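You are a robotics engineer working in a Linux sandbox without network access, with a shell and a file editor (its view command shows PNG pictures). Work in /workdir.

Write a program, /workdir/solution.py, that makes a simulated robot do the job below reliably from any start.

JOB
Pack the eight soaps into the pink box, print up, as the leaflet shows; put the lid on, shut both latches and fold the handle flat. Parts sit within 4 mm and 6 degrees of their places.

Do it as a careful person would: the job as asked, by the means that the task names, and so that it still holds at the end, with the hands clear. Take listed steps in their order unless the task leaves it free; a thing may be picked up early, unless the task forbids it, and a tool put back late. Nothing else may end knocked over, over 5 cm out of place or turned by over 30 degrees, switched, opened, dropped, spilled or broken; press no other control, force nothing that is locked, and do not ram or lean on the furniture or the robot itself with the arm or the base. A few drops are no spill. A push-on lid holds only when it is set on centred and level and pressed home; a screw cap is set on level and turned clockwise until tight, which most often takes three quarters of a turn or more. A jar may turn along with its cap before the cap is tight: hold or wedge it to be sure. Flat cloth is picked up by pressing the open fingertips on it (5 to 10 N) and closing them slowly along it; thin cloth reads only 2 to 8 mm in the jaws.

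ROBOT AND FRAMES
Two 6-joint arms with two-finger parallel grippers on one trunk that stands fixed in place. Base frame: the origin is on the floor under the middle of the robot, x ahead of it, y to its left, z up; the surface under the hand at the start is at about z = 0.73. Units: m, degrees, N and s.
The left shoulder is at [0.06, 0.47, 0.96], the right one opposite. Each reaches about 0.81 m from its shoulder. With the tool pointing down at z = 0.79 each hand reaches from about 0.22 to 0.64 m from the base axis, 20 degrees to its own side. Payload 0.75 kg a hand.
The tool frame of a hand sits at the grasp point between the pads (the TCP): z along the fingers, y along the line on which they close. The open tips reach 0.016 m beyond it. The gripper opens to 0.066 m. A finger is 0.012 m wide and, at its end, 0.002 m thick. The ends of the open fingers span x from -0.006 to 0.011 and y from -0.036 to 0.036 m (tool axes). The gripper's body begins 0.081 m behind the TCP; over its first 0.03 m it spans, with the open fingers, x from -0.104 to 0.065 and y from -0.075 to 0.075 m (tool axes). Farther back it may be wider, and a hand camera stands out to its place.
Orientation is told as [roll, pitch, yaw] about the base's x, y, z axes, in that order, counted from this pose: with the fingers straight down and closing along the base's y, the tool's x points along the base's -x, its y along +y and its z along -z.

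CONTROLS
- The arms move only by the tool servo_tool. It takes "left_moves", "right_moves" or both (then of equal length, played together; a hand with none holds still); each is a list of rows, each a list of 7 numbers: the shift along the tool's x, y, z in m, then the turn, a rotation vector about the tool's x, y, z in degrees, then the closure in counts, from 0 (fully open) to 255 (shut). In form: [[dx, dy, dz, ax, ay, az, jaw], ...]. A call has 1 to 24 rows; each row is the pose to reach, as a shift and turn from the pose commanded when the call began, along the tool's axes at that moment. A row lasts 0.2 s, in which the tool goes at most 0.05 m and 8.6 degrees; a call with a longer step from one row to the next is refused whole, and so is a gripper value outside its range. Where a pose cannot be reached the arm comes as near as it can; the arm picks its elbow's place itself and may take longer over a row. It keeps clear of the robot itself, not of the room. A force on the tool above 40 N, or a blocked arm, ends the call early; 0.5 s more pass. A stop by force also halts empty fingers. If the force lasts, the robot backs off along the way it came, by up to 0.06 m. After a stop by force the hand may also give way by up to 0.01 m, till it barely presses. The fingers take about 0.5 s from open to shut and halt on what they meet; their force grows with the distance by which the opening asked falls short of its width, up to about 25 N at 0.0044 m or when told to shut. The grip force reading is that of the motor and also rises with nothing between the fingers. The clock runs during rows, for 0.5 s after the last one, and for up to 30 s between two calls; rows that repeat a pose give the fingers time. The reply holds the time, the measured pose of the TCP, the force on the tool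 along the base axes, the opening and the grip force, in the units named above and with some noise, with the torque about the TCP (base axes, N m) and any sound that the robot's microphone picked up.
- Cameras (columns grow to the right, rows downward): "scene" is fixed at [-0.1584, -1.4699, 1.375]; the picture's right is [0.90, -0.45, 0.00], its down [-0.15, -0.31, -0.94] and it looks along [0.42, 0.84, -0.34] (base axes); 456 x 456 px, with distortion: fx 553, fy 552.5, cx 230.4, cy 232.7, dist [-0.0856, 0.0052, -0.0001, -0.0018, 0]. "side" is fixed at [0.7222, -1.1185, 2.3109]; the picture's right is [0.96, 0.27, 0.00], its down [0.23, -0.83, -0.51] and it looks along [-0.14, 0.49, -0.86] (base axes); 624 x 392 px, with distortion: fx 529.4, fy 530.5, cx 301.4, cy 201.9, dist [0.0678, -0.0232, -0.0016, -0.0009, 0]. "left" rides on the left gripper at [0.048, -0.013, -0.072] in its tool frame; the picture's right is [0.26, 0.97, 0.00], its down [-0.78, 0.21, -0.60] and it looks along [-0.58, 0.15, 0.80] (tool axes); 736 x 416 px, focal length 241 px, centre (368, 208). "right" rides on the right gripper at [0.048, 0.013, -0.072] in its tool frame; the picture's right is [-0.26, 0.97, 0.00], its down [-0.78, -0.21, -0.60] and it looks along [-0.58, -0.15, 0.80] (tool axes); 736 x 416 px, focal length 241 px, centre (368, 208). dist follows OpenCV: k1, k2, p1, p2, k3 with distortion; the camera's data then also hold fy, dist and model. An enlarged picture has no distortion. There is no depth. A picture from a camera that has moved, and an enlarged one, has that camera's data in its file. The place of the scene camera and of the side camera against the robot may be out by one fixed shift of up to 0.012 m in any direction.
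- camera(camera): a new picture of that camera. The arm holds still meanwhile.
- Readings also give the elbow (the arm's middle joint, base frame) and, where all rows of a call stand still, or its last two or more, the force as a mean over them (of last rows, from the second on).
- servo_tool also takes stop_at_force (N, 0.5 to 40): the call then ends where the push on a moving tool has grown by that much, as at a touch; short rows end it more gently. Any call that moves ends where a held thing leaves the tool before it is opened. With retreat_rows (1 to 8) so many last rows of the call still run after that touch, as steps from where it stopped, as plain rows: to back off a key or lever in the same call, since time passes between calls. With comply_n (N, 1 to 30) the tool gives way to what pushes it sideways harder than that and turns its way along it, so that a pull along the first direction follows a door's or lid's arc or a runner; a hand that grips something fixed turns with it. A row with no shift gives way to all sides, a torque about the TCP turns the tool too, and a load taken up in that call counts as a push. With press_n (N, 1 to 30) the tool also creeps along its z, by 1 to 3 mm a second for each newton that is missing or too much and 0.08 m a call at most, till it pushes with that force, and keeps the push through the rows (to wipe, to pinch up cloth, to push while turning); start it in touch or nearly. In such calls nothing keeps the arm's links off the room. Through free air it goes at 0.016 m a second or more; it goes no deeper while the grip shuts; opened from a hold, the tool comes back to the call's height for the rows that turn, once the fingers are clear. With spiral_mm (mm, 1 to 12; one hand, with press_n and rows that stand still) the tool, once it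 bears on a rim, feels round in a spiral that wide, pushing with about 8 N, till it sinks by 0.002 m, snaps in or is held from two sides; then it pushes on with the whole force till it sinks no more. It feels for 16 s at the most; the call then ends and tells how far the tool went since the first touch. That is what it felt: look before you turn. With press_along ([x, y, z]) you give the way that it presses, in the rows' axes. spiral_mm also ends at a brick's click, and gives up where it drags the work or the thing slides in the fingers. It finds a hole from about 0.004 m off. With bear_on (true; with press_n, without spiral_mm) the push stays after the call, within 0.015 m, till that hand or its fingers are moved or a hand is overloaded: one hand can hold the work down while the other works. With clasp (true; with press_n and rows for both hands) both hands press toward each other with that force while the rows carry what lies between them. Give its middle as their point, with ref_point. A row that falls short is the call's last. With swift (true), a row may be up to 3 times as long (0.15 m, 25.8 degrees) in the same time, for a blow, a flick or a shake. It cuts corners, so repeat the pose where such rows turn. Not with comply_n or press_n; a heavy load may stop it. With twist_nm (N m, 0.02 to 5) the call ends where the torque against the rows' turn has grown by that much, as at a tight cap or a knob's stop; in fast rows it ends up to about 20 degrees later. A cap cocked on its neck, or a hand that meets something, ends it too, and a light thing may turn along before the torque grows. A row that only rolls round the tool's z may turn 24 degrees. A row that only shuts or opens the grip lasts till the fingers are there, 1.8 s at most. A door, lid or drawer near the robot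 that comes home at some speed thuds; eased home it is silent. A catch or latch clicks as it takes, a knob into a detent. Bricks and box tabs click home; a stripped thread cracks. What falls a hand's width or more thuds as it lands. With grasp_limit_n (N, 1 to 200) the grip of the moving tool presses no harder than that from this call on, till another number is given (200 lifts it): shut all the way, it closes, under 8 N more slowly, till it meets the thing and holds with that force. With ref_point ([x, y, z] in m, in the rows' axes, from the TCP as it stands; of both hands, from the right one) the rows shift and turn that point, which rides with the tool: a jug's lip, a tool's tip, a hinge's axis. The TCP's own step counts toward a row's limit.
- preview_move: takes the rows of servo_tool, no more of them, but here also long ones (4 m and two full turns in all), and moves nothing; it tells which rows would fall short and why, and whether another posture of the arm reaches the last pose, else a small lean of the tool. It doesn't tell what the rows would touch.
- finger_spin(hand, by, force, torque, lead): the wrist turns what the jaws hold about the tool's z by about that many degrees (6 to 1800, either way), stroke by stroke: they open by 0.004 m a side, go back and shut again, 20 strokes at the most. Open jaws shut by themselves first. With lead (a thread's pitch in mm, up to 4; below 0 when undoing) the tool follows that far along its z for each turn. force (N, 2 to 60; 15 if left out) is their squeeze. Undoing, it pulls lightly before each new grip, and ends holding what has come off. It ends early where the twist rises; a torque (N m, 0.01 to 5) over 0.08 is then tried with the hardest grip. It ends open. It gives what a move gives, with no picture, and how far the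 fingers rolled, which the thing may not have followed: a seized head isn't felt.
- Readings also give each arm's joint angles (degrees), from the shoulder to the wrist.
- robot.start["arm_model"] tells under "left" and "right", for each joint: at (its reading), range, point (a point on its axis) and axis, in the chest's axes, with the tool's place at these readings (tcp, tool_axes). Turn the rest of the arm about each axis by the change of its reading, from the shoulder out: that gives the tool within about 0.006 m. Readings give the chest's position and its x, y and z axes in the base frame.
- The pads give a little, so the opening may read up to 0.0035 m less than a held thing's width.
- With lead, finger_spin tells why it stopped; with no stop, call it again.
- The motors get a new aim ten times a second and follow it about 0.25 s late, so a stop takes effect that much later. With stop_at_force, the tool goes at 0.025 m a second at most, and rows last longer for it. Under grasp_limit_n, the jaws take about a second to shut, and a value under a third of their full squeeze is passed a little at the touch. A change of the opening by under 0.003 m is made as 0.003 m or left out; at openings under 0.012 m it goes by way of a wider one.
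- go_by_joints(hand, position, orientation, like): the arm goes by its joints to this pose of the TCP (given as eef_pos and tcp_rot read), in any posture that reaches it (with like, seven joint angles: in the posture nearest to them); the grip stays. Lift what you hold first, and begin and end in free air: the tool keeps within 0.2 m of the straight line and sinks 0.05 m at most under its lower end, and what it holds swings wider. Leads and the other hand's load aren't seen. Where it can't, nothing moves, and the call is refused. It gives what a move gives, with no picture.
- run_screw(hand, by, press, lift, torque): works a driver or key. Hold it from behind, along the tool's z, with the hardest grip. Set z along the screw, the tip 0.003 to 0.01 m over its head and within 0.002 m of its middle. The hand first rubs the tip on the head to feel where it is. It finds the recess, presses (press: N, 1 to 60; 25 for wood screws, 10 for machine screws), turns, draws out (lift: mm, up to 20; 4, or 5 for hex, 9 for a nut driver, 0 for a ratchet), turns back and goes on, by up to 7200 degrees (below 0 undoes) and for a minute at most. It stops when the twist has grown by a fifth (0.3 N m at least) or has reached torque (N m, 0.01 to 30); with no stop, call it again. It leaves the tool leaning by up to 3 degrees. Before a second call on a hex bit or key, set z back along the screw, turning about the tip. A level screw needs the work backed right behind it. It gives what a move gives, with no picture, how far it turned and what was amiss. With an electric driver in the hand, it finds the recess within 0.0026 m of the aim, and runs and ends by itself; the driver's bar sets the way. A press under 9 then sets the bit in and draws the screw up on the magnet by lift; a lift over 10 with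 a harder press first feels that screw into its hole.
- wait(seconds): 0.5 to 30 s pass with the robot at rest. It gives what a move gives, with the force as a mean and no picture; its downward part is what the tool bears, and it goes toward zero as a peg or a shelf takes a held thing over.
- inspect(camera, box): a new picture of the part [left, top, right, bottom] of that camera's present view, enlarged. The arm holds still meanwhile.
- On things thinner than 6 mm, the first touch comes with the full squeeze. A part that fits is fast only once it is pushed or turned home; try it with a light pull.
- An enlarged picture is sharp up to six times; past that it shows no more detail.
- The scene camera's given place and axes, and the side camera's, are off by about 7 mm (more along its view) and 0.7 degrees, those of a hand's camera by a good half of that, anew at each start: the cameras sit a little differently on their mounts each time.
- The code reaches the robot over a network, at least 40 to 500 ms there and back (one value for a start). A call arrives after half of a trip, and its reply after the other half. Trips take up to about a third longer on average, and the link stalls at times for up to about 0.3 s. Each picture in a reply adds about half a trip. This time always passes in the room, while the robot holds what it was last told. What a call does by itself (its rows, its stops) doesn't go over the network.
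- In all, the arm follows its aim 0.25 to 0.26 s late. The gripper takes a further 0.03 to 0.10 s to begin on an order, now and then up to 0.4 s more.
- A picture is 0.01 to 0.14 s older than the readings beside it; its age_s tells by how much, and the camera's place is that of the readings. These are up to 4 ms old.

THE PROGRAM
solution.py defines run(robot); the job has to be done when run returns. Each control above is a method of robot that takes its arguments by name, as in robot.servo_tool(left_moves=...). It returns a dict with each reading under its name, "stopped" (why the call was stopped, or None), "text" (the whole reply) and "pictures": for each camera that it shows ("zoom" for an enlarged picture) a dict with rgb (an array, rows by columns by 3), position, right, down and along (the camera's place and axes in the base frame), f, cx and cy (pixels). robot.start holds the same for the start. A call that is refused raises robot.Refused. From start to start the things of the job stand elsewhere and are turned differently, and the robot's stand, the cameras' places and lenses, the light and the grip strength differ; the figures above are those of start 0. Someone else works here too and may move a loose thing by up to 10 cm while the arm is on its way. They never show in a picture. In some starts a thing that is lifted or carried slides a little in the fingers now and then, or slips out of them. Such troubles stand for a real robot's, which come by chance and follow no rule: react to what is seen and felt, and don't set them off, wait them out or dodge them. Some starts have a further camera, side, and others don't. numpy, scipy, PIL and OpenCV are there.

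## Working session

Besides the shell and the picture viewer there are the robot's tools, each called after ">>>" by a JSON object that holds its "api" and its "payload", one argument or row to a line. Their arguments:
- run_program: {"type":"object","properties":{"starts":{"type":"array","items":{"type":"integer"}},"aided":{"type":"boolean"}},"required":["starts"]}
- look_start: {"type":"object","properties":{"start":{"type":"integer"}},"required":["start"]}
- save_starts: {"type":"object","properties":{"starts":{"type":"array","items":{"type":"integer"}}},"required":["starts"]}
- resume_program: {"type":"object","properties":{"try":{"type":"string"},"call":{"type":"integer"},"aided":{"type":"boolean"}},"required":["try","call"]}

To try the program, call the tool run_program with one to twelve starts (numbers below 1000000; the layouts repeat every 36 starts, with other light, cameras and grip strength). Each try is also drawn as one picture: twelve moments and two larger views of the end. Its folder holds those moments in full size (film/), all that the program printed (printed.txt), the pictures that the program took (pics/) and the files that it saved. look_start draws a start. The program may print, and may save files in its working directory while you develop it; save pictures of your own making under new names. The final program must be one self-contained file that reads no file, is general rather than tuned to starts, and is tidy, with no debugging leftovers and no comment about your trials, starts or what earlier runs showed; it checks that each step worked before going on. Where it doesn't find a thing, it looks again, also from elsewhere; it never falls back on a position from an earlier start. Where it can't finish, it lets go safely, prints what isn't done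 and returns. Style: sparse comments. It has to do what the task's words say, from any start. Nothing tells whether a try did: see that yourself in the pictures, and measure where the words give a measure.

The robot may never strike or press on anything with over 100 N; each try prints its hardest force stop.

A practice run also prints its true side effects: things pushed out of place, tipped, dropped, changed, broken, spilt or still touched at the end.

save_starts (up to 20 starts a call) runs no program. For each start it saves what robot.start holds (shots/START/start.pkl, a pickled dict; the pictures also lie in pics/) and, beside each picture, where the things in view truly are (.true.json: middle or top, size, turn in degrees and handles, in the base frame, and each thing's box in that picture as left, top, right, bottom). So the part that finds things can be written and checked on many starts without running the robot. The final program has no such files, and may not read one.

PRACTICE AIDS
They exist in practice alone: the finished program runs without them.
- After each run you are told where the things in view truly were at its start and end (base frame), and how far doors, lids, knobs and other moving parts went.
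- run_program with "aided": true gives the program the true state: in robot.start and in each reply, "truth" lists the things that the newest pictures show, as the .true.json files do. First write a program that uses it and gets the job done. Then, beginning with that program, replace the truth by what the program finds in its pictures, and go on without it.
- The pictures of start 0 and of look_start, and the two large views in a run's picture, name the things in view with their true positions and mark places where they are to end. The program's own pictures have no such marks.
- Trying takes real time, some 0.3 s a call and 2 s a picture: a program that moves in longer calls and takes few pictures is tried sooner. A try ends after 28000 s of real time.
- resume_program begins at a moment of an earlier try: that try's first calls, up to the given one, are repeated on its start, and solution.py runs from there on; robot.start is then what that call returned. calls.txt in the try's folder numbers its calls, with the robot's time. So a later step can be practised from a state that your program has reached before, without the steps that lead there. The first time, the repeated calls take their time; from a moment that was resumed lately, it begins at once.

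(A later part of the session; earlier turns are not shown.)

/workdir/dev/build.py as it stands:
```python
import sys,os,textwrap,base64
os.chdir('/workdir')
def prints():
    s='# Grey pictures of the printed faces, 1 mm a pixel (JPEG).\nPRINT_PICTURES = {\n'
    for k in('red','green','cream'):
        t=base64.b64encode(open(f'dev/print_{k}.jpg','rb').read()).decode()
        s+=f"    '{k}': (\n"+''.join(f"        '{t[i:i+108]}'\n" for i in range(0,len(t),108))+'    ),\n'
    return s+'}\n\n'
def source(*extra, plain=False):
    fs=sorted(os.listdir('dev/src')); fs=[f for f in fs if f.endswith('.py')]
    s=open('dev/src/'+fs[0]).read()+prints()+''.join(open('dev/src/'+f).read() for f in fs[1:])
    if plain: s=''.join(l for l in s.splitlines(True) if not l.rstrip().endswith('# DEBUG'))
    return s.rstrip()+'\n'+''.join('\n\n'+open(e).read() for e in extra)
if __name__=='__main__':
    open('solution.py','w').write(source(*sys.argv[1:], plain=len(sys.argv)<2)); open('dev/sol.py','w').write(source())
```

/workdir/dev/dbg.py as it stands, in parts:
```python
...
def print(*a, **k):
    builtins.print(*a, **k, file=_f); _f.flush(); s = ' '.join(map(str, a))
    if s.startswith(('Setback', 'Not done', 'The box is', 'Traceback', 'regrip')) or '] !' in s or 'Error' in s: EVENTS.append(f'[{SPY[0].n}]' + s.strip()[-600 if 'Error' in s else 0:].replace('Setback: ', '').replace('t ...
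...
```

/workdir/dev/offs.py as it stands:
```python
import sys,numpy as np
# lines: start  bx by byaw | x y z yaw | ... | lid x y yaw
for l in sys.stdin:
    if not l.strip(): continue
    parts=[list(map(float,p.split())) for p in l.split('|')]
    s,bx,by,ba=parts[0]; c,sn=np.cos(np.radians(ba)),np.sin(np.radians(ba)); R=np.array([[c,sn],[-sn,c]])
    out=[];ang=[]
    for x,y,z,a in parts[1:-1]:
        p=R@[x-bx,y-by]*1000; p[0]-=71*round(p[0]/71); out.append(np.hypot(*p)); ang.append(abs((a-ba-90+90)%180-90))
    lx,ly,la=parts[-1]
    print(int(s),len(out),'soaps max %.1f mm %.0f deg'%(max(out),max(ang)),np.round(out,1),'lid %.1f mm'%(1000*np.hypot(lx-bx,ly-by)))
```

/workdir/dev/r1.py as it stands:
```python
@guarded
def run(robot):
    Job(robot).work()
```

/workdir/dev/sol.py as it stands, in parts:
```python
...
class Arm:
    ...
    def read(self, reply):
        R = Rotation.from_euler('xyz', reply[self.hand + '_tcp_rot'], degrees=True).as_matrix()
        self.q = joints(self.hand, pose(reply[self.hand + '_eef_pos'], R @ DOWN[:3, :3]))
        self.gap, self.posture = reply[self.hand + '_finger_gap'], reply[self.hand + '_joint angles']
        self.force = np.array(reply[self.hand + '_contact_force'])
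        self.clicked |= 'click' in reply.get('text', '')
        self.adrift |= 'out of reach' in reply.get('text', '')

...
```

```bash
cd /workdir && cat dev/src/d_room.py && grep -n "#" solution.py | cut -c1-150
```

```text
# ---------------------------------------------------------------- clearances

# Each thing as upright prisms: half length, half width, corner radius, bottom, top.
PRISMS = {kind: [(length / 2 + 0.004, width / 2, 0.002, -height, 0)] for kind, (length, width, height) in SOAP.items()}
PRISMS['lid'] = [(*LID_OUT, 0, 0.021), (0.161, 0.038, 0, 0, 0.018), (0.058, 0.005, 0, 0, 0.057)]
PRISMS['box'] = [(0.123, 0.073, 0.026, 0, 0.048), (0.134, 0.083, 0.032, 0.055, 0.13), (*RIM_OUT, 0.132, BOX_HEIGHT),
                 (0.165, 0.046, 0, 0.095, 0.14)]
PRISMS['leaflet'] = [(0.08, 0.215, 0, 0, 0.3)]
LEANING = turn('y', 27) @ shift(0.08)


def prism_points(a, b, r, bottom, top):
    ring = outline_points((a, b, r), 0, int(2 * a / 0.03) + 2, int(2 * b / 0.03) + 2, 2 if r > 0.01 else 1)[0]
    inner = grid(*(np.linspace(-c, c, int(2 * c / 0.05) + 2)[1:-1] for c in (a, b)), [bottom])
    return np.vstack([ring + [0, 0, bottom], ring + [0, 0, top], inner])


BODY = {kind: np.vstack([prism_points(*prism) for prism in prisms]) for kind, prisms in PRISMS.items()}
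# With what the box overhangs, and the room that the lid needs to be lifted.
SPACE = {**BODY, 'box': np.vstack([BODY['box'], BODY['box'][BODY['box'][:, 2] > 0.135] * [1, 1, 0.1]]),
         'lid': np.vstack([BODY['lid'], prism_points(0.161, 0.038, 0, 0.1, 0.135), prism_points(*LID_OUT, 0.1, 0.135)])}


def gripper_points(gap):
    # Lower edges of the finger rail and of the two cameras: x, y and height over the tips.
    edges = (((-0.018, 0.02, 0.09), (-0.018, 0.075, 0.09), 5), ((0.018, 0.02, 0.09), (0.018, 0.075, 0.09), 5),
             ((0.018, 0.075, 0.115), (-0.018, 0.075, 0.115), 2), ((0.05, 0.016, 0.089), (0.065, 0.016, 0.101), 2),
             ((0.065, 0.016, 0.115), (0.065, 0.016, 0.13), 2), ((-0.102, 0.022, 0.111), (-0.06, 0.022, 0.131), 5),
             ((-0.111, 0.022, 0.132), (-0.09, 0.022, 0.155), 2), ((0.032, 0.025, 0.14), (0.032, 0.025, 0.26), 4),
             ((-0.032, 0.025, 0.16), (-0.032, 0.025, 0.26), 3))
    body = np.vstack([np.linspace(*edge) for edge in edges]) * [1, 1, -1] + [0, 0, TIP[2, 3]]
    half = np.vstack([finger_points(gap), body])
    return np.vstack([half, half * [1, -1, 1]])


def gaps(layout, points):
    """The least distance of each cloud of points to each thing of a layout {thing: pose}."""
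    result = []
    for thing, T in layout.items():
        local = apply(inv(T), points)
        least = 1.0
        for *outline, bottom, top in PRISMS[thing.kind]:
            out = outline_distance(local, np.array(outline))
            over = np.maximum(bottom - local[..., 2], local[..., 2] - top)
            distance = np.hypot(np.maximum(out, 0), np.maximum(over, 0)) + np.minimum(np.maximum(out, over), 0)
            least = np.minimum(least, distance.min(-1))
        result.append(least)
    return np.stack(result, -1)


def body_gap(hand, q, T, points):
    """The least distance of the tool's points, by the readings q or truly at T, to the steps of the robot's base."""
    x, _, z = np.moveaxis(apply(np.stack([forward(hand, q), T]), points), -1, 0)
    return np.minimum(np.maximum(x - 0.17, z - 0.84), np.maximum(x - 0.158, z - 0.935)).min((0, -1))


def wall_gap(points):
    """The least distance to the walls of each cloud of points that reaches into the box, in the box's frame."""
    height = np.minimum(points[..., 2:] / BOX_HEIGHT, 1)
    inside = -outline_distance(points, FOOT_IN + height * (RIM_IN - FOOT_IN))
    over = points[..., 2] - BOX_HEIGHT
    return np.where((inside > 0) & (over > 0), np.hypot(inside, over), np.maximum(inside, over)).min(-1)


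def without(layout, *things):
    return {thing: T for thing, T in layout.items() if thing not in things}


def grip_pose(tilt, offset=0.0, depth=0.014):
    """The tool in a thing's frame: tips this far along x and under the top, pointing toward x by tilt."""
    return shift(offset, 0, -depth) @ turn('y', -tilt) @ DOWN @ inv(TIP)


9:# ---------------------------------------------------------------- poses (4 x 4, or stacks of them)
98:# ---------------------------------------------------------------- the robot
103:# Joints: azimuth, upper arm elevation, elbow bend, forearm roll, wrist bend, wrist roll.
106:STIFFNESS = np.array([3.3, 3.3, 0.65, 0.65])  # N m a degree, from the upper arm to the wrist bend
171:# ---------------------------------------------------------------- the things
178:# The box's frame lies in the middle of its foot, the lid's in the middle of its lower edge,
179:# a soap's in the middle of its printed face; x runs along each. Outlines are half length,
180:# half width and corner radius.
205:# Grey pictures of the printed faces, 1 mm a pixel (JPEG).
260:# ---------------------------------------------------------------- pictures
265:# Glare on the film begins at these multiples of the wrapper's own brightness.
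320:# ---------------------------------------------------------------- colours
355:    # White print and glare count neither for nor against a coloured wrapper.
385:# ---------------------------------------------------------------- soaps, by their print
453:# ---------------------------------------------------------------- fingers, box and lid, by their edges
683:# ---------------------------------------------------------------- where things and hands truly are
685:# An arm's errors: joint offsets, sag under gravity, the tool's and the shoulder's seat, and a
686:# part that wanders with the posture.
780:# ---------------------------------------------------------------- clearances
782:# Each thing as upright prisms: half length, half width, corner radius, bottom, top.
798:# With what the box overhangs, and the room that the lid needs to be lifted.
804:    # Lower edges of the finger rail and of the two cameras: x, y and height over the tips.
853:# ---------------------------------------------------------------- moving an arm
855:# How far each joint's command has to lead it, going up and going down, and how much that varies.
962:            # Far from where they were learnt, both leads of a joint are off alike.
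1067:# ---------------------------------------------------------------- making room and bringing things into reach
1104:# Lean, how far toward the near end, roll and turn aside. Leaning by over 42 degrees, the tips need their broad side.
1296:# ---------------------------------------------------------------- looking
1299:# What a thing looks like from above: its colour, its half sizes and their height in its frame.
1313:# Until the leaflet has been seen, the arms keep out of the far left of the table.
1433:            # Two soaps can't lie in one place.
1597:        # The soaps look alike, so the left arm takes its bearings from the box first.
1612:# ---------------------------------------------------------------- moving things about
1642:        # The right hand works with its back to the box.
1868:# ---------------------------------------------------------------- packing
1873:# Tilt, offset and depth of the grip. In the first layer the hand leans, so that its cameras clear the rim.
1959:        # Seen from here and then from above with the rim, the soap tells the arm's error deep in the box.
2025:                # Nothing guides the hand in the empty box, so the first soap goes by way of its middle.
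2043:# ---------------------------------------------------------------- lid, latches and handle
2051:# The lower fingertip's ways round a latch's hinge, in mm outward and up. Its pad first drags the hanging
2052:# flap out by its end, then gets under it, lifts it and tips it toward the lid.
2128:        # The lid will hide the box, so the arm first sees it from the posture that sets the lid on.
2139:            # The side that stays high has landed on the rim.
2330:# ---------------------------------------------------------------- the job
```

>>> {"api": "run_program", "payload": {
  "starts": [1152,1155,1158,1161,1164,1167,1170,1173,1176,1179,1182,1185]
}}

```text
start 1152: the program ran to its end; ended at 1197 s after 646 calls; force stops 0; side effects: none; picture: runs/044_start1152/film.png
truly, at the start (base frame, m): storage box middle [0.607, -0.239, 0.805], turned -43.0 degrees; soap pack middle [0.333, 0.2, 0.747], turned 78.0 degrees; soap pack middle [0.338, 0.059, 0.747], turned -73.0 degrees; soap pack middle [0.643, 0.22, 0.745], turned -110.0 degrees; soap pack middle [0.327, -0.117, 0.752], turned 87.0 degrees; soap pack middle [0.531, 0.224, 0.752], turned -99.0 degrees; soap pack middle [0.461, 0.044, 0.747], turned -79.0 degrees; soap pack middle [0.613, 0.039, 0.747], turned -75.0 degrees; soap pack middle [0.435, 0.21, 0.745], turned -105.0 degrees; soap box lid middle [0.479, -0.554, 0.741], turned -173.0 degrees; pink box left latch middle [0.494, -0.133, 0.841], turned to 168.0 degrees (shut 0.0, open 168.0); pink box right latch middle [0.721, -0.346, 0.841], turned to 168.0 degrees (shut 0.0, open 168.0); soap lid carry handle middle [0.478, -0.554, 0.773], turned to 90.0 degrees (shut 0.0, open 90.0)
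truly, at the end (base frame, m): storage box middle [0.492, -0.243, 0.805], turned -83.0 degrees; soap pack middle [0.498, -0.313, 0.75], turned 6.0 degrees; soap pack middle [0.485, -0.173, 0.75], turned -173.0 degrees; soap pack middle [0.5, -0.313, 0.818], turned 7.0 degrees; soap pack middle [0.492, -0.244, 0.799], turned 7.0 degrees; soap pack middle [0.492, -0.243, 0.755], turned 7.0 degrees; soap pack middle [0.484, -0.174, 0.785], turned -173.0 degrees; soap pack middle [0.5, -0.314, 0.785], turned -174.0 degrees; soap pack middle [0.485, -0.173, 0.818], turned 7.0 degrees; soap box lid middle [0.493, -0.242, 0.88], turned -83.0 degrees; pink box right latch middle [0.511, -0.405, 0.87], turned to 0.0 degrees (shut 0.0, open 168.0); soap lid carry handle middle [0.468, -0.246, 0.887], turned to -0.0 degrees (shut 0.0, open 90.0)
truly, parts that move: pink box left latch turns from 0 (shut) to 168 (open) degrees: 168 at the start, 0 to 168 on the way, 0 at the end; pink box right latch turns from 0 (shut) to 168 (open) degrees: 168 at the start, -0 to 168 on the way, 0 at the end; soap lid carry handle turns from 0 (shut) to 90 (open) degrees: 90 at the start, -0 to 92 on the way, -0 at the end
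Setback: the red soap lies elsewhere
Setback: the box lies elsewhere
Not done: centring a red soap

start 1155: the program ran to its end; ended at 1161 s after 671 calls; force stops 0; side effects: none; picture: runs/044_start1155/film.png
truly, at the start (base frame, m): storage box middle [0.426, -0.316, 0.805], turned 0.0 degrees; soap pack middle [0.297, 0.18, 0.747], turned -107.0 degrees; soap pack middle [0.573, -0.158, 0.747], turned 172.0 degrees; soap pack middle [0.576, 0.201, 0.745], turned -102.0 degrees; soap pack middle [0.276, -0.054, 0.752], turned 108.0 degrees; soap pack middle [0.473, 0.17, 0.752], turned -96.0 degrees; soap pack middle [0.421, -0.021, 0.747], turned 70.0 degrees; soap pack middle [0.535, 0.004, 0.747], turned -104.0 degrees; soap pack middle [0.385, 0.168, 0.745], turned -90.0 degrees; soap box lid middle [0.395, -0.603, 0.741], turned 82.0 degrees; pink box left latch middle [0.27, -0.317, 0.841], turned to 168.0 degrees (shut 0.0, open 168.0); soap lid carry handle middle [0.395, -0.603, 0.773], turned to 90.0 degrees (shut 0.0, open 90.0)
truly, at the end (base frame, m): storage box middle [0.41, -0.293, 0.805], turned -82.0 degrees; soap pack middle [0.419, -0.362, 0.785], turned 8.0 degrees; soap pack middle [0.4, -0.222, 0.785], turned 8.0 degrees; soap pack middle [0.419, -0.364, 0.818], turned -172.0 degrees; soap pack middle [0.41, -0.294, 0.755], turned 8.0 degrees; soap pack middle [0.409, -0.293, 0.799], turned 8.0 degrees; soap pack middle [0.419, -0.363, 0.75], turned 8.0 degrees; soap pack middle [0.4, -0.222, 0.75], turned 8.0 degrees; soap pack middle [0.401, -0.223, 0.818], turned -172.0 degrees; soap box lid middle [0.409, -0.294, 0.88], turned 98.0 degrees; pink box right latch middle [0.432, -0.454, 0.87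], turned to 0.0 degrees (shut 0.0, open 168.0); soap lid carry handle middle [0.434, -0.29, 0.887], turned to -0.0 degrees (shut 0.0, open 90.0)
truly, parts that move: pink box left latch turns from 0 (shut) to 168 (open) degrees: 168 at the start, -0 to 168 on the way, 0 at the end; soap lid carry handle turns from 0 (shut) to 90 (open) degrees: 90 at the start, -0 to 92 on the way, -0 at the end; pink box right latch turns from 0 (shut) to 168 (open) degrees: 167.8 at the start, -0 to 168 on the way, 0 at the end
Setback: the red soap is not where it was
The box is packed and shut.

start 1158: the program ran to its end; ended at 877 s after 607 calls; force stops 0; side effects: none; picture: runs/044_start1158/film.png
truly, at the start (base frame, m): storage box middle [0.502, -0.217, 0.805], turned 89.0 degrees; soap pack middle [0.28, 0.212, 0.747], turned -93.0 degrees; soap pack middle [0.488, 0.046, 0.747], turned -97.0 degrees; soap pack middle [0.555, 0.32, 0.745], turned -163.0 degrees; soap pack middle [0.31, -0.083, 0.752], turned 83.0 degrees; soap pack middle [0.464, 0.192, 0.752], turned -88.0 degrees; soap pack middle [0.355, 0.06, 0.747], turned -112.0 degrees; soap pack middle [0.597, 0.044, 0.747], turned 112.0 degrees; soap pack middle [0.377, 0.216, 0.745], turned -80.0 degrees; soap box lid middle [0.448, -0.571, 0.741], turned -18.0 degrees; pink box left latch middle [0.499, -0.373, 0.841], turned to 168.0 degrees (shut 0.0, open 168.0)
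truly, at the end (base frame, m): storage box middle [0.505, -0.218, 0.805], turned 88.0 degrees; soap pack middle [0.503, -0.289, 0.75], turned -1.0 degrees; soap pack middle [0.507, -0.147, 0.785], turned -2.0 degrees; soap pack middle [0.503, -0.29, 0.818], turned -1.0 degrees; soap pack middle [0.504, -0.22, 0.755], turned 0.0 degrees; soap pack middle [0.504, -0.22, 0.799], turned -1.0 degrees; soap pack middle [0.507, -0.149, 0.75], turned 179.0 degrees; soap pack middle [0.503, -0.289, 0.785], turned -2.0 degrees; soap pack middle [0.507, -0.148, 0.818], turned 179.0 degrees; soap box lid middle [0.505, -0.217, 0.88], turned 89.0 degrees; pink box left latch middle [0.501, -0.381, 0.87], turned to 0.0 degrees (shut 0.0, open 168.0); soap lid carry handle middle [0.53, -0.217, 0.887], turned to -0.0 degrees (shut 0.0, open 90.0)
truly, parts that move: pink box left latch turns from 0 (shut) to 168 (open) degrees: 168 at the start, -0 to 168 on the way, 0 at the end; soap lid carry handle turns from 0 (shut) to 90 (open) degrees: 90 at the start, -0 to 92 on the way, -0 at the end; pink box right latch turns from 0 (shut) to 168 (open) degrees: 168 at the start, 0 to 168 on the way, 0 at the end
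Setback: the red soap lies elsewhere
The box is packed and shut.

start 1161: the program ran to its end; ended at 1004 s after 689 calls; force stops 0; side effects: none; picture: runs/044_start1161/film.png
truly, at the start (base frame, m): storage box middle [0.572, -0.27, 0.805], turned -179.0 degrees; soap pack middle [0.301, 0.121, 0.747], turned -84.0 degrees; soap pack middle [0.464, -0.001, 0.747], turned -87.0 degrees; soap pack middle [0.486, 0.145, 0.745], turned 92.0 degrees; soap pack middle [0.316, -0.146, 0.752], turned 38.0 degrees; soap pack middle [0.52, 0.291, 0.752], turned 5.0 degrees; soap pack middle [0.386, 0.005, 0.747], turned -88.0 degrees; soap pack middle [0.578, -0.018, 0.747], turned -123.0 degrees; soap pack middle [0.399, 0.228, 0.745], turned 97.0 degrees; soap box lid middle [0.488, -0.667, 0.741], turned -51.0 degrees; pink box right latch middle [0.416, -0.271, 0.841], turned to 168.0 degrees (shut 0.0, open 168.0)
truly, at the end (base frame, m): storage box middle [0.449, -0.273, 0.805], turned -83.0 degrees; soap pack middle [0.44, -0.203, 0.785], turned 7.0 degrees; soap pack middle [0.458, -0.344, 0.75], turned -173.0 degrees; soap pack middle [0.441, -0.204, 0.818], turned 7.0 degrees; soap pack middle [0.449, -0.272, 0.755], turned -172.0 degrees; soap pack middle [0.449, -0.274, 0.799], turned -173.0 degrees; soap pack middle [0.442, -0.202, 0.75], turned -170.0 degrees; soap pack middle [0.458, -0.343, 0.785], turned 7.0 degrees; soap pack middle [0.458, -0.343, 0.818], turned -173.0 degrees; soap box lid middle [0.45, -0.274, 0.88], turned -83.0 degrees; pink box right latch middle [0.469, -0.435, 0.87], turned to 0.0 degrees (shut 0.0, open 168.0); soap lid carry handle middle [0.425, -0.277, 0.887], turned to -0.0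 degrees (shut 0.0, open 90.0)
truly, parts that move: pink box right latch turns from 0 (shut) to 168 (open) degrees: 168 at the start, 0 to 168 on the way, 0 at the end; soap lid carry handle turns from 0 (shut) to 90 (open) degrees: 90 at the start, -0 to 90.4 on the way, -0 at the end; pink box left latch turns from 0 (shut) to 168 (open) degrees: 167.9 at the start, -0 to 167.9 on the way, 0 at the end
Setback: a finger landed on the red soap
Setback: the cream soap is not where it was
Setback: a latch has not shut
The box is packed and shut.

start 1164: the program ran to its end; ended at 1002 s after 591 calls; force stops 0; side effects: none; picture: runs/044_start1164/film.png
truly, at the start (base frame, m): storage box middle [0.502, -0.269, 0.805], turned -7.0 degrees; soap pack middle [0.294, 0.156, 0.747], turned -78.0 degrees; soap pack middle [0.478, -0.01, 0.747], turned -95.0 degrees; soap pack middle [0.584, 0.115, 0.745], turned 103.0 degrees; soap pack middle [0.282, -0.03, 0.752], turned -85.0 degrees; soap pack middle [0.489, 0.152, 0.752], turned -86.0 degrees; soap pack middle [0.378, -0.001, 0.747], turned -96.0 degrees; soap pack middle [0.597, -0.089, 0.747], turned -7.0 degrees; soap pack middle [0.389, 0.185, 0.745], turned -101.0 degrees; soap box lid middle [0.452, -0.669, 0.741], turned 139.0 degrees; pink box left latch middle [0.348, -0.249, 0.841], turned to 168.0 degrees (shut 0.0, open 168.0); pink box right latch middle [0.657, -0.289, 0.841], turned to 168.0 degrees (shut 0.0, open 168.0)
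truly, at the end (base frame, m): storage box middle [0.441, -0.271, 0.805], turned 96.0 degrees; soap pack middle [0.433, -0.2, 0.785], turned 6.0 degrees; soap pack middle [0.449, -0.341, 0.785], turned -174.0 degrees; soap pack middle [0.449, -0.341, 0.818], turned 7.0 degrees; soap pack middle [0.441, -0.271, 0.755], turned 7.0 degrees; soap pack middle [0.441, -0.272, 0.799], turned 7.0 degrees; soap pack middle [0.434, -0.202, 0.75], turned -174.0 degrees; soap pack middle [0.45, -0.341, 0.75], turned 5.0 degrees; soap pack middle [0.434, -0.201, 0.818], turned 7.0 degrees; soap box lid middle [0.442, -0.272, 0.88], turned -84.0 degrees; soap lid carry handle middle [0.417, -0.275, 0.887], turned to -0.0 degrees (shut 0.0, open 90.0)
truly, parts that move: pink box left latch turns from 0 (shut) to 168 (open) degrees: 168 at the start, -0 to 168 on the way, 0 at the end; pink box right latch turns from 0 (shut) to 168 (open) degrees: 168 at the start, 0 to 168 on the way, 0 at the end; soap lid carry handle turns from 0 (shut) to 90 (open) degrees: 90 at the start, -0 to 90.4 on the way, -0 at the end
The box is packed and shut.

start 1167: the program ran to its end; ended at 993 s after 615 calls; force stops 0; side effects: none; picture: runs/044_start1167/film.png
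truly, at the start (base frame, m): storage box middle [0.452, -0.234, 0.805], turned 15.0 degrees; soap pack middle [0.297, 0.239, 0.747], turned -98.0 degrees; soap pack middle [0.498, -0.029, 0.747], turned 10.0 degrees; soap pack middle [0.647, 0.282, 0.745], turned 81.0 degrees; soap pack middle [0.283, 0.039, 0.752], turned -100.0 degrees; soap pack middle [0.497, 0.258, 0.752], turned -140.0 degrees; soap pack middle [0.386, 0.038, 0.747], turned -88.0 degrees; soap pack middle [0.628, 0.052, 0.747], turned -103.0 degrees; soap pack middle [0.383, 0.17, 0.745], turned -94.0 degrees; soap box lid middle [0.569, -0.6, 0.741], turned -36.0 degrees; pink box left latch middle [0.301, -0.274, 0.841], turned to 168.0 degrees (shut 0.0, open 168.0)
truly, at the end (base frame, m): storage box middle [0.464, -0.235, 0.805], turned 97.0 degrees; soap pack middle [0.472, -0.306, 0.785], turned -174.0 degrees; soap pack middle [0.471, -0.306, 0.75], turned 8.0 degrees; soap pack middle [0.456, -0.165, 0.818], turned -173.0 degrees; soap pack middle [0.464, -0.235, 0.755], turned -173.0 degrees; soap pack middle [0.464, -0.234, 0.799], turned -173.0 degrees; soap pack middle [0.457, -0.166, 0.75], turned -173.0 degrees; soap pack middle [0.472, -0.305, 0.818], turned -173.0 degrees; soap box lid middle [0.463, -0.236, 0.88], turned 97.0 degrees; pink box left latch middle [0.483, -0.397, 0.87], turned to 0.0 degrees (shut 0.0, open 168.0); soap lid carry handle middle [0.488, -0.233, 0.887], turned to -0.0 degrees (shut 0.0, open 90.0)
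truly, parts that move: pink box left latch turns from 0 (shut) to 168 (open) degrees: 168 at the start, 0 to 168 on the way, 0 at the end; soap lid carry handle turns from 0 (shut) to 90 (open) degrees: 90 at the start, -0 to 90 on the way, -0 at the end; pink box right latch turns from 0 (shut) to 168 (open) degrees: 168 at the start, -0 to 168 on the way, 0 at the end
The box is packed and shut.

start 1170: the program ran to its end; ended at 985 s after 661 calls; force stops 0; side effects: none; picture: runs/044_start1170/film.png
truly, at the start (base frame, m): storage box middle [0.309, -0.2, 0.805], turned 93.0 degrees; soap pack middle [0.25, 0.228, 0.747], turned -81.0 degrees; soap pack middle [0.502, -0.112, 0.747], turned 161.0 degrees; soap pack middle [0.508, 0.188, 0.745], turned -95.0 degrees; soap pack middle [0.233, 0.07, 0.752], turned -90.0 degrees; soap pack middle [0.42, 0.234, 0.752], turned -95.0 degrees; soap pack middle [0.372, 0.057, 0.747], turned -112.0 degrees; soap pack middle [0.507, 0.075, 0.747], turned -1.0 degrees; soap pack middle [0.336, 0.2, 0.745], turned -90.0 degrees; soap box lid middle [0.426, -0.55, 0.741], turned 159.0 degrees; pink box right latch middle [0.3, -0.045, 0.841], turned to 168.0 degrees (shut 0.0, open 168.0); pink box left latch middle [0.317, -0.356, 0.841], turned to 168.0 degrees (shut 0.0, open 168.0); soap lid carry handle middle [0.425, -0.55, 0.773], turned to 90.0 degrees (shut 0.0, open 90.0); leaflet middle [0.72, 0.148, 0.863], turned -85.0 degrees
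truly, at the end (base frame, m): storage box middle [0.447, -0.238, 0.805], turned 98.0 degrees; soap pack middle [0.457, -0.307, 0.785], turned 9.0 degrees; soap pack middle [0.435, -0.169, 0.75], turned -173.0 degrees; soap pack middle [0.458, -0.308, 0.818], turned 9.0 degrees; soap pack middle [0.446, -0.238, 0.799], turned 9.0 degrees; soap pack middle [0.446, -0.238, 0.755], turned -171.0 degrees; soap pack middle [0.457, -0.309, 0.75], turned -171.0 degrees; soap pack middle [0.436, -0.168, 0.785], turned -171.0 degrees; soap pack middle [0.437, -0.169, 0.818], turned 9.0 degrees; soap box lid middle [0.448, -0.239, 0.88], turned -82.0 degrees; pink box left latch middle [0.471, -0.4, 0.87], turned to 0.0 degrees (shut 0.0, open 168.0); soap lid carry handle middle [0.423, -0.243, 0.887], turned to -0.0 degrees (shut 0.0, open 90.0)
truly, parts that move: pink box right latch turns from 0 (shut) to 168 (open) degrees: 168 at the start, -0 to 168 on the way, 0 at the end; pink box left latch turns from 0 (shut) to 168 (open) degrees: 168 at the start, -0 to 168 on the way, 0 at the end; soap lid carry handle turns from 0 (shut) to 90 (open) degrees: 90 at the start, -0 to 92 on the way, -0 at the end
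Setback: a latch has not shut
The box is packed and shut.

start 1173: the program ran to its end; ended at 863 s after 587 calls; force stops 0; side effects: none; picture: runs/044_start1173/film.png
truly, at the start (base frame, m): storage box middle [0.459, -0.231, 0.805], turned 161.0 degrees; soap pack middle [0.288, 0.239, 0.747], turned -120.0 degrees; soap pack middle [0.471, 0.041, 0.747], turned -89.0 degrees; soap pack middle [0.595, 0.173, 0.745], turned -62.0 degrees; soap pack middle [0.285, 0.05, 0.752], turned -87.0 degrees; soap pack middle [0.479, 0.213, 0.752], turned -91.0 degrees; soap pack middle [0.384, 0.024, 0.747], turned -81.0 degrees; soap pack middle [0.583, -0.043, 0.747], turned 0.0 degrees; soap pack middle [0.386, 0.19, 0.745], turned 90.0 degrees; soap box lid middle [0.539, -0.634, 0.741], turned -12.0 degrees; pink box right latch middle [0.312, -0.18, 0.841], turned to 168.0 degrees (shut 0.0, open 168.0)
truly, at the end (base frame, m): storage box middle [0.43, -0.264, 0.805], turned 98.0 degrees; soap pack middle [0.421, -0.194, 0.785], turned 8.0 degrees; soap pack middle [0.438, -0.333, 0.785], turned -172.0 degrees; soap pack middle [0.439, -0.333, 0.818], turned -172.0 degrees; soap pack middle [0.43, -0.264, 0.755], turned -172.0 degrees; soap pack middle [0.429, -0.264, 0.799], turned 8.0 degrees; soap pack middle [0.44, -0.334, 0.75], turned -172.0 degrees; soap pack middle [0.421, -0.193, 0.75], turned -173.0 degrees; soap pack middle [0.421, -0.195, 0.818], turned 8.0 degrees; soap box lid middle [0.429, -0.263, 0.88], turned 98.0 degrees; pink box left latch middle [0.452, -0.425, 0.87], turned to 0.0 degrees (shut 0.0, open 168.0); soap lid carry handle middle [0.454, -0.259, 0.887], turned to -0.0 degrees (shut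 0.0, open 90.0)
truly, parts that move: pink box right latch turns from 0 (shut) to 168 (open) degrees: 168 at the start, -0 to 168 on the way, 0 at the end; soap lid carry handle turns from 0 (shut) to 90 (open) degrees: 90 at the start, -0 to 91.3 on the way, -0 at the end; pink box left latch turns from 0 (shut) to 168 (open) degrees: 168 at the start, -0 to 168 on the way, 0 at the end
The box is packed and shut.

start 1176: the program ran to its end; ended at 1152 s after 625 calls; force stops 0; side effects: none; picture: runs/044_start1176/film.png
truly, at the start (base frame, m): storage box middle [0.527, -0.218, 0.805], turned 96.0 degrees; soap pack middle [0.334, 0.265, 0.747], turned -77.0 degrees; soap pack middle [0.465, 0.058, 0.747], turned -91.0 degrees; soap pack middle [0.563, 0.251, 0.745], turned -82.0 degrees; soap pack middle [0.318, -0.149, 0.752], turned 11.0 degrees; soap pack middle [0.446, 0.233, 0.752], turned -110.0 degrees; soap pack middle [0.385, 0.042, 0.747], turned -86.0 degrees; soap pack middle [0.566, 0.04, 0.747], turned -84.0 degrees; soap pack middle [0.295, 0.036, 0.745], turned 101.0 degrees; soap box lid middle [0.44, -0.6, 0.741], turned -151.0 degrees; pink box right latch middle [0.51, -0.063, 0.841], turned to 168.0 degrees (shut 0.0, open 168.0); pink box left latch middle [0.544, -0.373, 0.841], turned to 168.0 degrees (shut 0.0, open 168.0)
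truly, at the end (base frame, m): storage box middle [0.492, -0.218, 0.805], turned 88.0 degrees; soap pack middle [0.49, -0.29, 0.75], turned 178.0 degrees; soap pack middle [0.49, -0.29, 0.818], turned -1.0 degrees; soap pack middle [0.492, -0.218, 0.799], turned 179.0 degrees; soap pack middle [0.491, -0.218, 0.755], turned -2.0 degrees; soap pack middle [0.495, -0.147, 0.75], turned 178.0 degrees; soap box lid middle [0.492, -0.219, 0.88], turned -92.0 degrees; pink box left latch middle [0.486, -0.381, 0.87], turned to 0.0 degrees (shut 0.0, open 168.0); soap lid carry handle middle [0.467, -0.218, 0.887], turned to -0.0 degrees (shut 0.0, open 90.0)
truly, parts that move: pink box right latch turns from 0 (shut) to 168 (open) degrees: 168 at the start, -0 to 168 on the way, 0 at the end; pink box left latch turns from 0 (shut) to 168 (open) degrees: 168 at the start, -0 to 168 on the way, 0 at the end; soap lid carry handle turns from 0 (shut) to 90 (open) degrees: 90 at the start, -0 to 90 on the way, -0 at the end
Setback: stopped in row 4 (right hand): the held thing left the tool; the commanded pose is now the measured one
The box is packed and shut.

start 1179: the program ran to its end; ended at 1079 s after 574 calls; force stops 0; side effects: none; picture: runs/044_start1179/film.png
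truly, at the start (base frame, m): storage box middle [0.391, -0.15, 0.805], turned -83.0 degrees; soap pack middle [0.291, 0.281, 0.747], turned -89.0 degrees; soap pack middle [0.478, 0.119, 0.747], turned -89.0 degrees; soap pack middle [0.583, 0.252, 0.745], turned -79.0 degrees; soap pack middle [0.291, 0.112, 0.752], turned -92.0 degrees; soap pack middle [0.479, 0.286, 0.752], turned -85.0 degrees; soap pack middle [0.586, 0.057, 0.747], turned -72.0 degrees; soap pack middle [0.596, -0.166, 0.747], turned 115.0 degrees; soap pack middle [0.381, 0.29, 0.745], turned -82.0 degrees; soap box lid middle [0.58, -0.54, 0.741], turned 91.0 degrees; pink box left latch middle [0.373, 0.005, 0.841], turned to 168.0 degrees (shut 0.0, open 168.0); pink box right latch middle [0.409, -0.305, 0.841], turned to 168.0 degrees (shut 0.0, open 168.0)
truly, at the end (base frame, m): storage box middle [0.39, -0.215, 0.805], turned -83.0 degrees; soap pack middle [0.399, -0.286, 0.75], turned 7.0 degrees; soap pack middle [0.382, -0.145, 0.75], turned -173.0 degrees; soap pack middle [0.398, -0.285, 0.818], turned -173.0 degrees; soap pack middle [0.39, -0.216, 0.755], turned 8.0 degrees; soap pack middle [0.39, -0.216, 0.799], turned 7.0 degrees; soap pack middle [0.381, -0.146, 0.785], turned -173.0 degrees; soap pack middle [0.398, -0.285, 0.785], turned 7.0 degrees; soap pack middle [0.382, -0.145, 0.818], turned 8.0 degrees; soap box lid middle [0.39, -0.216, 0.88], turned 97.0 degrees; pink box right latch middle [0.411, -0.377, 0.87], turned to 0.0 degrees (shut 0.0, open 168.0); soap lid carry handle middle [0.414, -0.212, 0.887], turned to -0.0 degrees (shut 0.0, open 90.0)
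truly, parts that move: pink box left latch turns from 0 (shut) to 168 (open) degrees: 168 at the start, -0 to 168 on the way, 0 at the end; pink box right latch turns from 0 (shut) to 168 (open) degrees: 168 at the start, -0 to 168 on the way, 0 at the end; soap lid carry handle turns from 0 (shut) to 90 (open) degrees: 90 at the start, -0 to 92 on the way, -0 at the end
The box is packed and shut.

start 1182: the program ran to its end; ended at 1172 s after 615 calls; force stops 0; side effects: none; picture: runs/044_start1182/film.png
truly, at the start (base frame, m): storage box middle [0.426, -0.258, 0.805], turned -87.0 degrees; soap pack middle [0.295, 0.207, 0.747], turned -104.0 degrees; soap pack middle [0.487, 0.003, 0.747], turned -91.0 degrees; soap pack middle [0.56, 0.28, 0.745], turned 100.0 degrees; soap pack middle [0.278, 0.018, 0.752], turned -86.0 degrees; soap pack middle [0.466, 0.182, 0.752], turned 91.0 degrees; soap pack middle [0.363, -0.007, 0.747], turned -84.0 degrees; soap pack middle [0.595, -0.055, 0.747], turned -106.0 degrees; soap pack middle [0.384, 0.158, 0.745], turned -91.0 degrees; soap box lid middle [0.425, -0.579, 0.741], turned 8.0 degrees; pink box right latch middle [0.433, -0.414, 0.841], turned to 168.0 degrees (shut 0.0, open 168.0)
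truly, at the end (base frame, m): storage box middle [0.421, -0.258, 0.805], turned -87.0 degrees; soap pack middle [0.417, -0.188, 0.75], turned 2.0 degrees; soap pack middle [0.424, -0.329, 0.785], turned -177.0 degrees; soap pack middle [0.42, -0.188, 0.818], turned 4.0 degrees; soap pack middle [0.42, -0.258, 0.755], turned -177.0 degrees; soap pack middle [0.42, -0.259, 0.799], turned 3.0 degrees; soap pack middle [0.424, -0.329, 0.75], turned -178.0 degrees; soap pack middle [0.418, -0.188, 0.785], turned -177.0 degrees; soap pack middle [0.425, -0.329, 0.818], turned 3.0 degrees; soap box lid middle [0.421, -0.259, 0.88], turned 93.0 degrees; pink box right latch middle [0.429, -0.421, 0.87], turned to 0.0 degrees (shut 0.0, open 168.0); soap lid carry handle middle [0.446, -0.258, 0.887], turned to -0.0 degrees (shut 0.0, open 90.0)
truly, parts that move: pink box right latch turns from 0 (shut) to 168 (open) degrees: 168 at the start, -0 to 168 on the way, 0 at the end; soap lid carry handle turns from 0 (shut) to 90 (open) degrees: 90 at the start, -0 to 92 on the way, -0 at the end; pink box left latch turns from 0 (shut) to 168 (open) degrees: 168 at the start, -0 to 168 on the way, 0 at the end
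Setback: the green soap lies elsewhere
The box is packed and shut.

start 1185: the program ran to its end; ended at 1291 s after 641 calls; force stops 0; side effects: none; picture: runs/044_start1185/film.png
truly, at the start (base frame, m): storage box middle [0.562, -0.321, 0.805], turned 167.0 degrees; soap pack middle [0.278, 0.106, 0.747], turned -76.0 degrees; soap pack middle [0.474, -0.108, 0.747], turned -91.0 degrees; soap pack middle [0.579, 0.101, 0.745], turned 87.0 degrees; soap pack middle [0.324, -0.038, 0.752], turned 134.0 degrees; soap pack middle [0.469, 0.191, 0.752], turned -86.0 degrees; soap pack middle [0.295, -0.311, 0.747], turned -77.0 degrees; soap pack middle [0.557, -0.066, 0.747], turned -86.0 degrees; soap pack middle [0.37, 0.2, 0.745], turned -88.0 degrees; soap box lid middle [0.474, -0.691, 0.741], turned 147.0 degrees; pink box right latch middle [0.411, -0.286, 0.841], turned to 168.0 degrees (shut 0.0, open 168.0); pink box left latch middle [0.714, -0.356, 0.841], turned to 168.0 degrees (shut 0.0, open 168.0)
truly, at the end (base frame, m): storage box middle [0.443, -0.293, 0.805], turned -84.0 degrees; soap pack middle [0.436, -0.223, 0.785], turned 6.0 degrees; soap pack middle [0.435, -0.223, 0.75], turned 7.0 degrees; soap pack middle [0.451, -0.364, 0.818], turned -174.0 degrees; soap pack middle [0.443, -0.294, 0.799], turned 6.0 degrees; soap pack middle [0.443, -0.294, 0.755], turned 6.0 degrees; soap pack middle [0.45, -0.364, 0.75], turned 5.0 degrees; soap pack middle [0.45, -0.364, 0.785], turned 5.0 degrees; soap pack middle [0.435, -0.224, 0.818], turned 7.0 degrees; soap box lid middle [0.442, -0.294, 0.88], turned -84.0 degrees; pink box right latch middle [0.46, -0.455, 0.87], turned to 0.0 degrees (shut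 0.0, open 168.0); soap lid carry handle middle [0.417, -0.297, 0.887], turned to -0.0 degrees (shut 0.0, open 90.0)
truly, parts that move: pink box right latch turns from 0 (shut) to 168 (open) degrees: 168 at the start, -0 to 168 on the way, 0 at the end; pink box left latch turns from 0 (shut) to 168 (open) degrees: 168 at the start, 0 to 168 on the way, 0 at the end; soap lid carry handle turns from 0 (shut) to 90 (open) degrees: 90 at the start, -0 to 92 on the way, -0 at the end
Setback: the green soap lies elsewhere
The box is packed and shut.
```

```bash
cd /workdir/dev && python offs.py <<'EOF'
1152 .492 -.243 -83|.498 -.313 0 6|.485 -.173 0 -173|.5 -.313 0 7|.492 -.244 0 7|.492 -.243 0 7|.484 -.174 0 -173|.5 -.314 0 -174|.485 -.173 0 7|.493 -.242 -83
1155 .41 -.293 -82|.419 -.362 0 8|.4 -.222 0 8|.419 -.364 0 -172|.41 -.294 0 8|.409 -.293 0 8|.419 -.363 0 8|.4 -.222 0 8|.401 -.223 0 -172|.409 -.294 98
1158 .505 -.218 88|.503 -.289 0 -1|.507 -.147 0 -2|.503 -.29 0 -1|.504 -.22 0 0|.504 -.22 0 -1|.507 -.149 0 179|.503 -.289 0 -2|.507 -.148 0 179|.505 -.217 89
1161 .449 -.273 -83|.44 -.203 0 7|.458 -.344 0 -173|.441 -.204 0 7|.449 -.272 0 -172|.449 -.274 0 -173|.442 -.202 0 -170|.458 -.343 0 7|.458 -.343 0 -173|.45 -.274 -83
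1164 .441 -.271 96|.433 -.2 0 6|.449 -.341 0 -174|.449 -.341 0 7|.441 -.271 0 7|.441 -.272 0 7|.434 -.202 0 -174|.45 -.341 0 5|.434 -.201 0 7|.442 -.272 -84
1167 .464 -.235 97|.472 -.306 0 -174|.471 -.306 0 8|.456 -.165 0 -173|.464 -.235 0 -173|.464 -.234 0 -173|.457 -.166 0 -173|.472 -.305 0 -173|.463 -.236 97
1170 .447 -.238 98|.457 -.307 0 9|.435 -.169 0 -173|.458 -.308 0 9|.446 -.238 0 9|.446 -.238 0 -171|.457 -.309 0 -171|.436 -.168 0 -171|.437 -.169 0 9|.448 -.239 -82
1173 .43 -.264 98|.421 -.194 0 8|.438 -.333 0 -172|.439 -.333 0 -172|.43 -.264 0 -172|.429 -.264 0 8|.44 -.334 0 -172|.421 -.193 0 -173|.421 -.195 0 8|.429 -.263 98
1176 .492 -.218 88|.49 -.29 0 178|.49 -.29 0 -1|.492 -.218 0 179|.491 -.218 0 -2|.495 -.147 0 178|.492 -.219 -92
1179 .39 -.215 -83|.399 -.286 0 7|.382 -.145 0 -173|.398 -.285 0 -173|.39 -.216 0 8|.39 -.216 0 7|.381 -.146 0 -173|.398 -.285 0 7|.382 -.145 0 8|.39 -.216 97
1182 .421 -.258 -87|.417 -.188 0 2|.424 -.329 0 -177|.42 -.188 0 4|.42 -.258 0 -177|.42 -.259 0 3|.424 -.329 0 -178|.418 -.188 0 -177|.425 -.329 0 3|.421 -.259 93
1185 .443 -.293 -84|.436 -.223 0 6|.435 -.223 0 7|.451 -.364 0 -174|.443 -.294 0 6|.443 -.294 0 6|.45 -.364 0 5|.45 -.364 0 5|.435 -.224 0 7|.442 -.294 -84
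EOF
cd ..; python - <<'EOF'
import glob
for runs in (['042'],['043'],['044'],['042','043','044']):
    P=[open(f).read() for r in runs for f in glob.glob(f'runs/{r}_start*/printed.txt')]
    for k in ('left the tool','has slipped','finger landed','latch has not'):
        print(runs,k,sum(p.count(k) for p in P),'in',sum(k in p for p in P),'of',len(P))
EOF
```

```text
1152 8 soaps max 2.7 mm 1 deg [2.7 1.7 0.8 1.  0.  1.6 0.8 1.7] lid 1.4 mm
1155 8 soaps max 1.6 mm 0 deg [1.6 0.7 1.1 1.  1.  0.9 0.7 0.9] lid 1.4 mm
1158 8 soaps max 2.2 mm 2 deg [0.5 0.5 1.1 2.2 2.2 2.  0.5 1.1] lid 1.0 mm
1161 8 soaps max 1.7 mm 3 deg [0.6 0.6 1.6 1.  1.  1.7 0.6 0.6] lid 1.4 mm
1164 8 soaps max 1.7 mm 1 deg [0.7 0.8 0.8 0.  1.  1.7 1.7 0.7] lid 1.4 mm
1167 7 soaps max 2.2 mm 1 deg [0.8 1.7 0.8 0.  1.  2.2 0.8] lid 1.4 mm
1170 8 soaps max 2.5 mm 1 deg [1.3 2.5 1.2 1.  1.  0.7 1.2 1.3] lid 1.4 mm
1173 8 soaps max 2.3 mm 1 deg [0.9 2.3 1.6 0.  1.  0.3 1.1 1.6] lid 1.4 mm
1176 5 soaps max 1.1 mm 1 deg [1.1 1.1 0.  1.  0.5] lid 1.0 mm
1179 8 soaps max 1.5 mm 1 deg [0.6 0.8 0.8 1.  1.  1.5 0.8 0.8] lid 1.0 mm
1182 8 soaps max 2.9 mm 1 deg [0.9 0.7 2.9 1.  1.4 0.7 1.2 0.3] lid 1.0 mm
1185 8 soaps max 1.7 mm 1 deg [0.7 0.8 0.7 1.  1.  0.6 0.6 1.7] lid 1.4 mm
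['042'] left the tool 15 in 6 of 12
['042'] has slipped 0 in 0 of 12
['042'] finger landed 1 in 1 of 12
['042'] latch has not 3 in 2 of 12
['043'] left the tool 7 in 5 of 12
['043'] has slipped 0 in 0 of 12
['043'] finger landed 1 in 1 of 12
['043'] latch has not 3 in 3 of 12
['044'] left the tool 1 in 1 of 12
['044'] has slipped 0 in 0 of 12
['044'] finger landed 1 in 1 of 12
['044'] latch has not 2 in 2 of 12
['042', '043', '044'] left the tool 23 in 12 of 36
['042', '043', '044'] has slipped 0 in 0 of 36
['042', '043', '044'] finger landed 3 in 3 of 36
['042', '043', '044'] latch has not 8 in 7 of 36
```

View /workdir/runs/044_start1176/film.png

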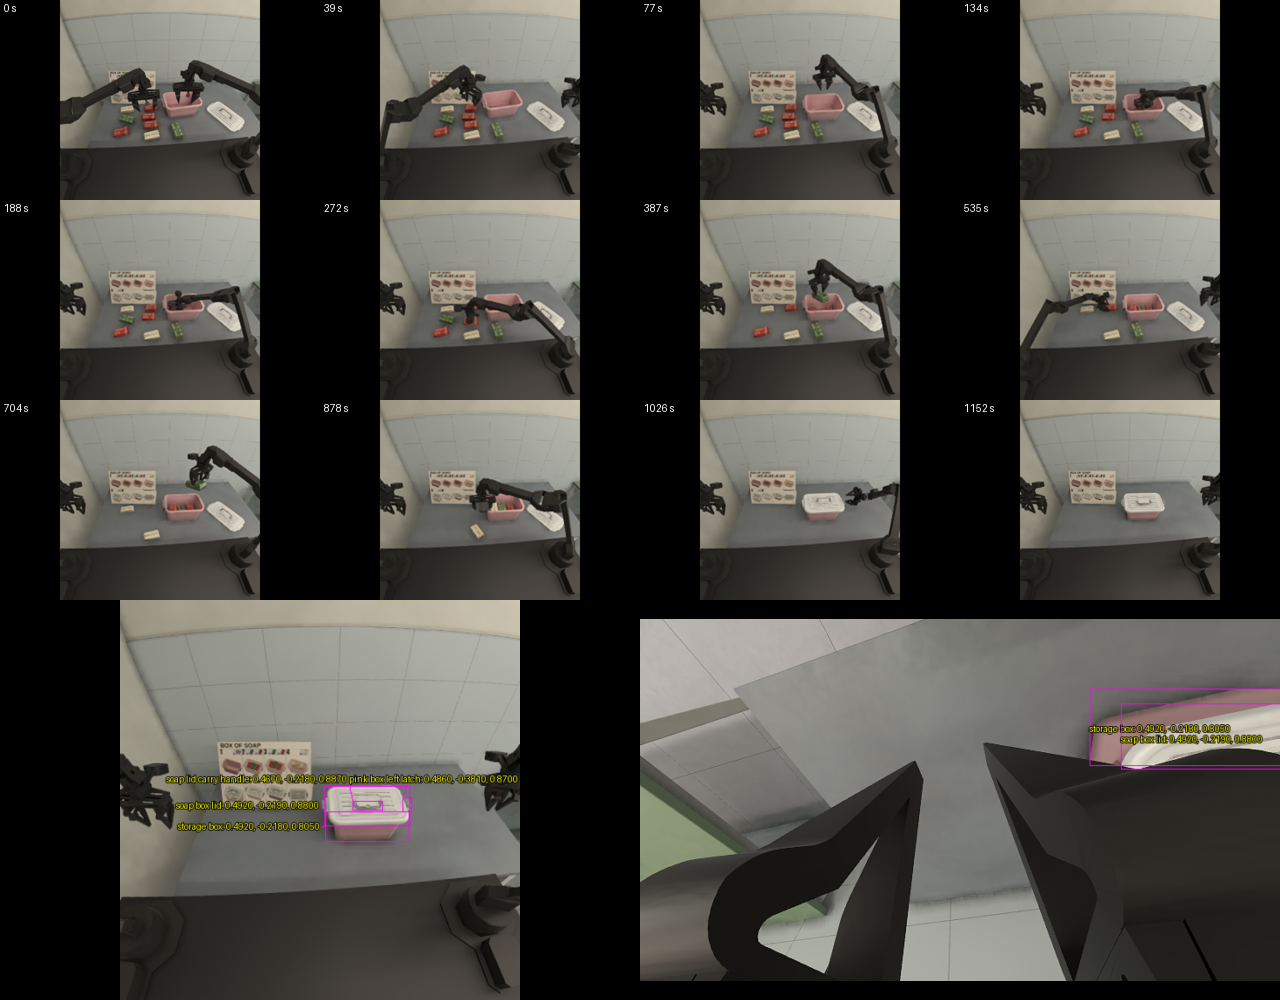

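```bash
cd /workdir && cp solution.py dev/solution_044.py && python dev/build.py dev/dbg.py dev/r1.py && wc -l solution.py
```

```text
2503 solution.py
```

>>> {"api": "run_program", "payload": {
  "starts": [1152],
  "aided": true
}}

```text
start 1152: the program ran to its end; ended at 1137 s after 617 calls; force stops 0; side effects: none; picture: runs/045_start1152/film.png
truly, at the start (base frame, m): storage box middle [0.607, -0.239, 0.805], turned -43.0 degrees; soap pack middle [0.333, 0.2, 0.747], turned 78.0 degrees; soap pack middle [0.338, 0.059, 0.747], turned -73.0 degrees; soap pack middle [0.643, 0.22, 0.745], turned -110.0 degrees; soap pack middle [0.327, -0.117, 0.752], turned 87.0 degrees; soap pack middle [0.531, 0.224, 0.752], turned -99.0 degrees; soap pack middle [0.461, 0.044, 0.747], turned -79.0 degrees; soap pack middle [0.613, 0.039, 0.747], turned -75.0 degrees; soap pack middle [0.435, 0.21, 0.745], turned -105.0 degrees; soap box lid middle [0.479, -0.554, 0.741], turned -173.0 degrees; pink box left latch middle [0.494, -0.133, 0.841], turned to 168.0 degrees (shut 0.0, open 168.0); pink box right latch middle [0.721, -0.346, 0.841], turned to 168.0 degrees (shut 0.0, open 168.0); soap lid carry handle middle [0.478, -0.554, 0.773], turned to 90.0 degrees (shut 0.0, open 90.0)
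truly, at the end (base frame, m): storage box middle [0.496, -0.266, 0.805], turned -83.0 degrees; soap pack middle [0.503, -0.336, 0.75], turned 5.0 degrees; soap pack middle [0.49, -0.195, 0.75], turned -173.0 degrees; soap pack middle [0.502, -0.336, 0.818], turned -173.0 degrees; soap pack middle [0.494, -0.266, 0.755], turned -173.0 degrees; soap pack middle [0.495, -0.266, 0.799], turned -173.0 degrees; soap pack middle [0.489, -0.195, 0.785], turned -172.0 degrees; soap pack middle [0.504, -0.336, 0.785], turned -174.0 degrees; soap pack middle [0.488, -0.196, 0.818], turned 7.0 degrees; soap box lid middle [0.495, -0.266, 0.88], turned -83.0 degrees; pink box right latch middle [0.514, -0.428, 0.87], turned to 0.0 degrees (shut 0.0, open 168.0); soap lid carry handle middle [0.47, -0.269, 0.887], turned to -0.0 degrees (shut 0.0, open 90.0)
truly, parts that move: pink box left latch turns from 0 (shut) to 168 (open) degrees: 168 at the start, -0 to 168 on the way, 0 at the end; pink box right latch turns from 0 (shut) to 168 (open) degrees: 168 at the start, 0 to 168 on the way, 0 at the end; soap lid carry handle turns from 0 (shut) to 90 (open) degrees: 90 at the start, -0 to 90 on the way, -0 at the end
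[69]regrip [ 0.    15.     0.015] 0.00886609433674826; [532][532] ! heard: click; [573][573] ! heard: click; [617]The box is packed and shut. wall 961
```

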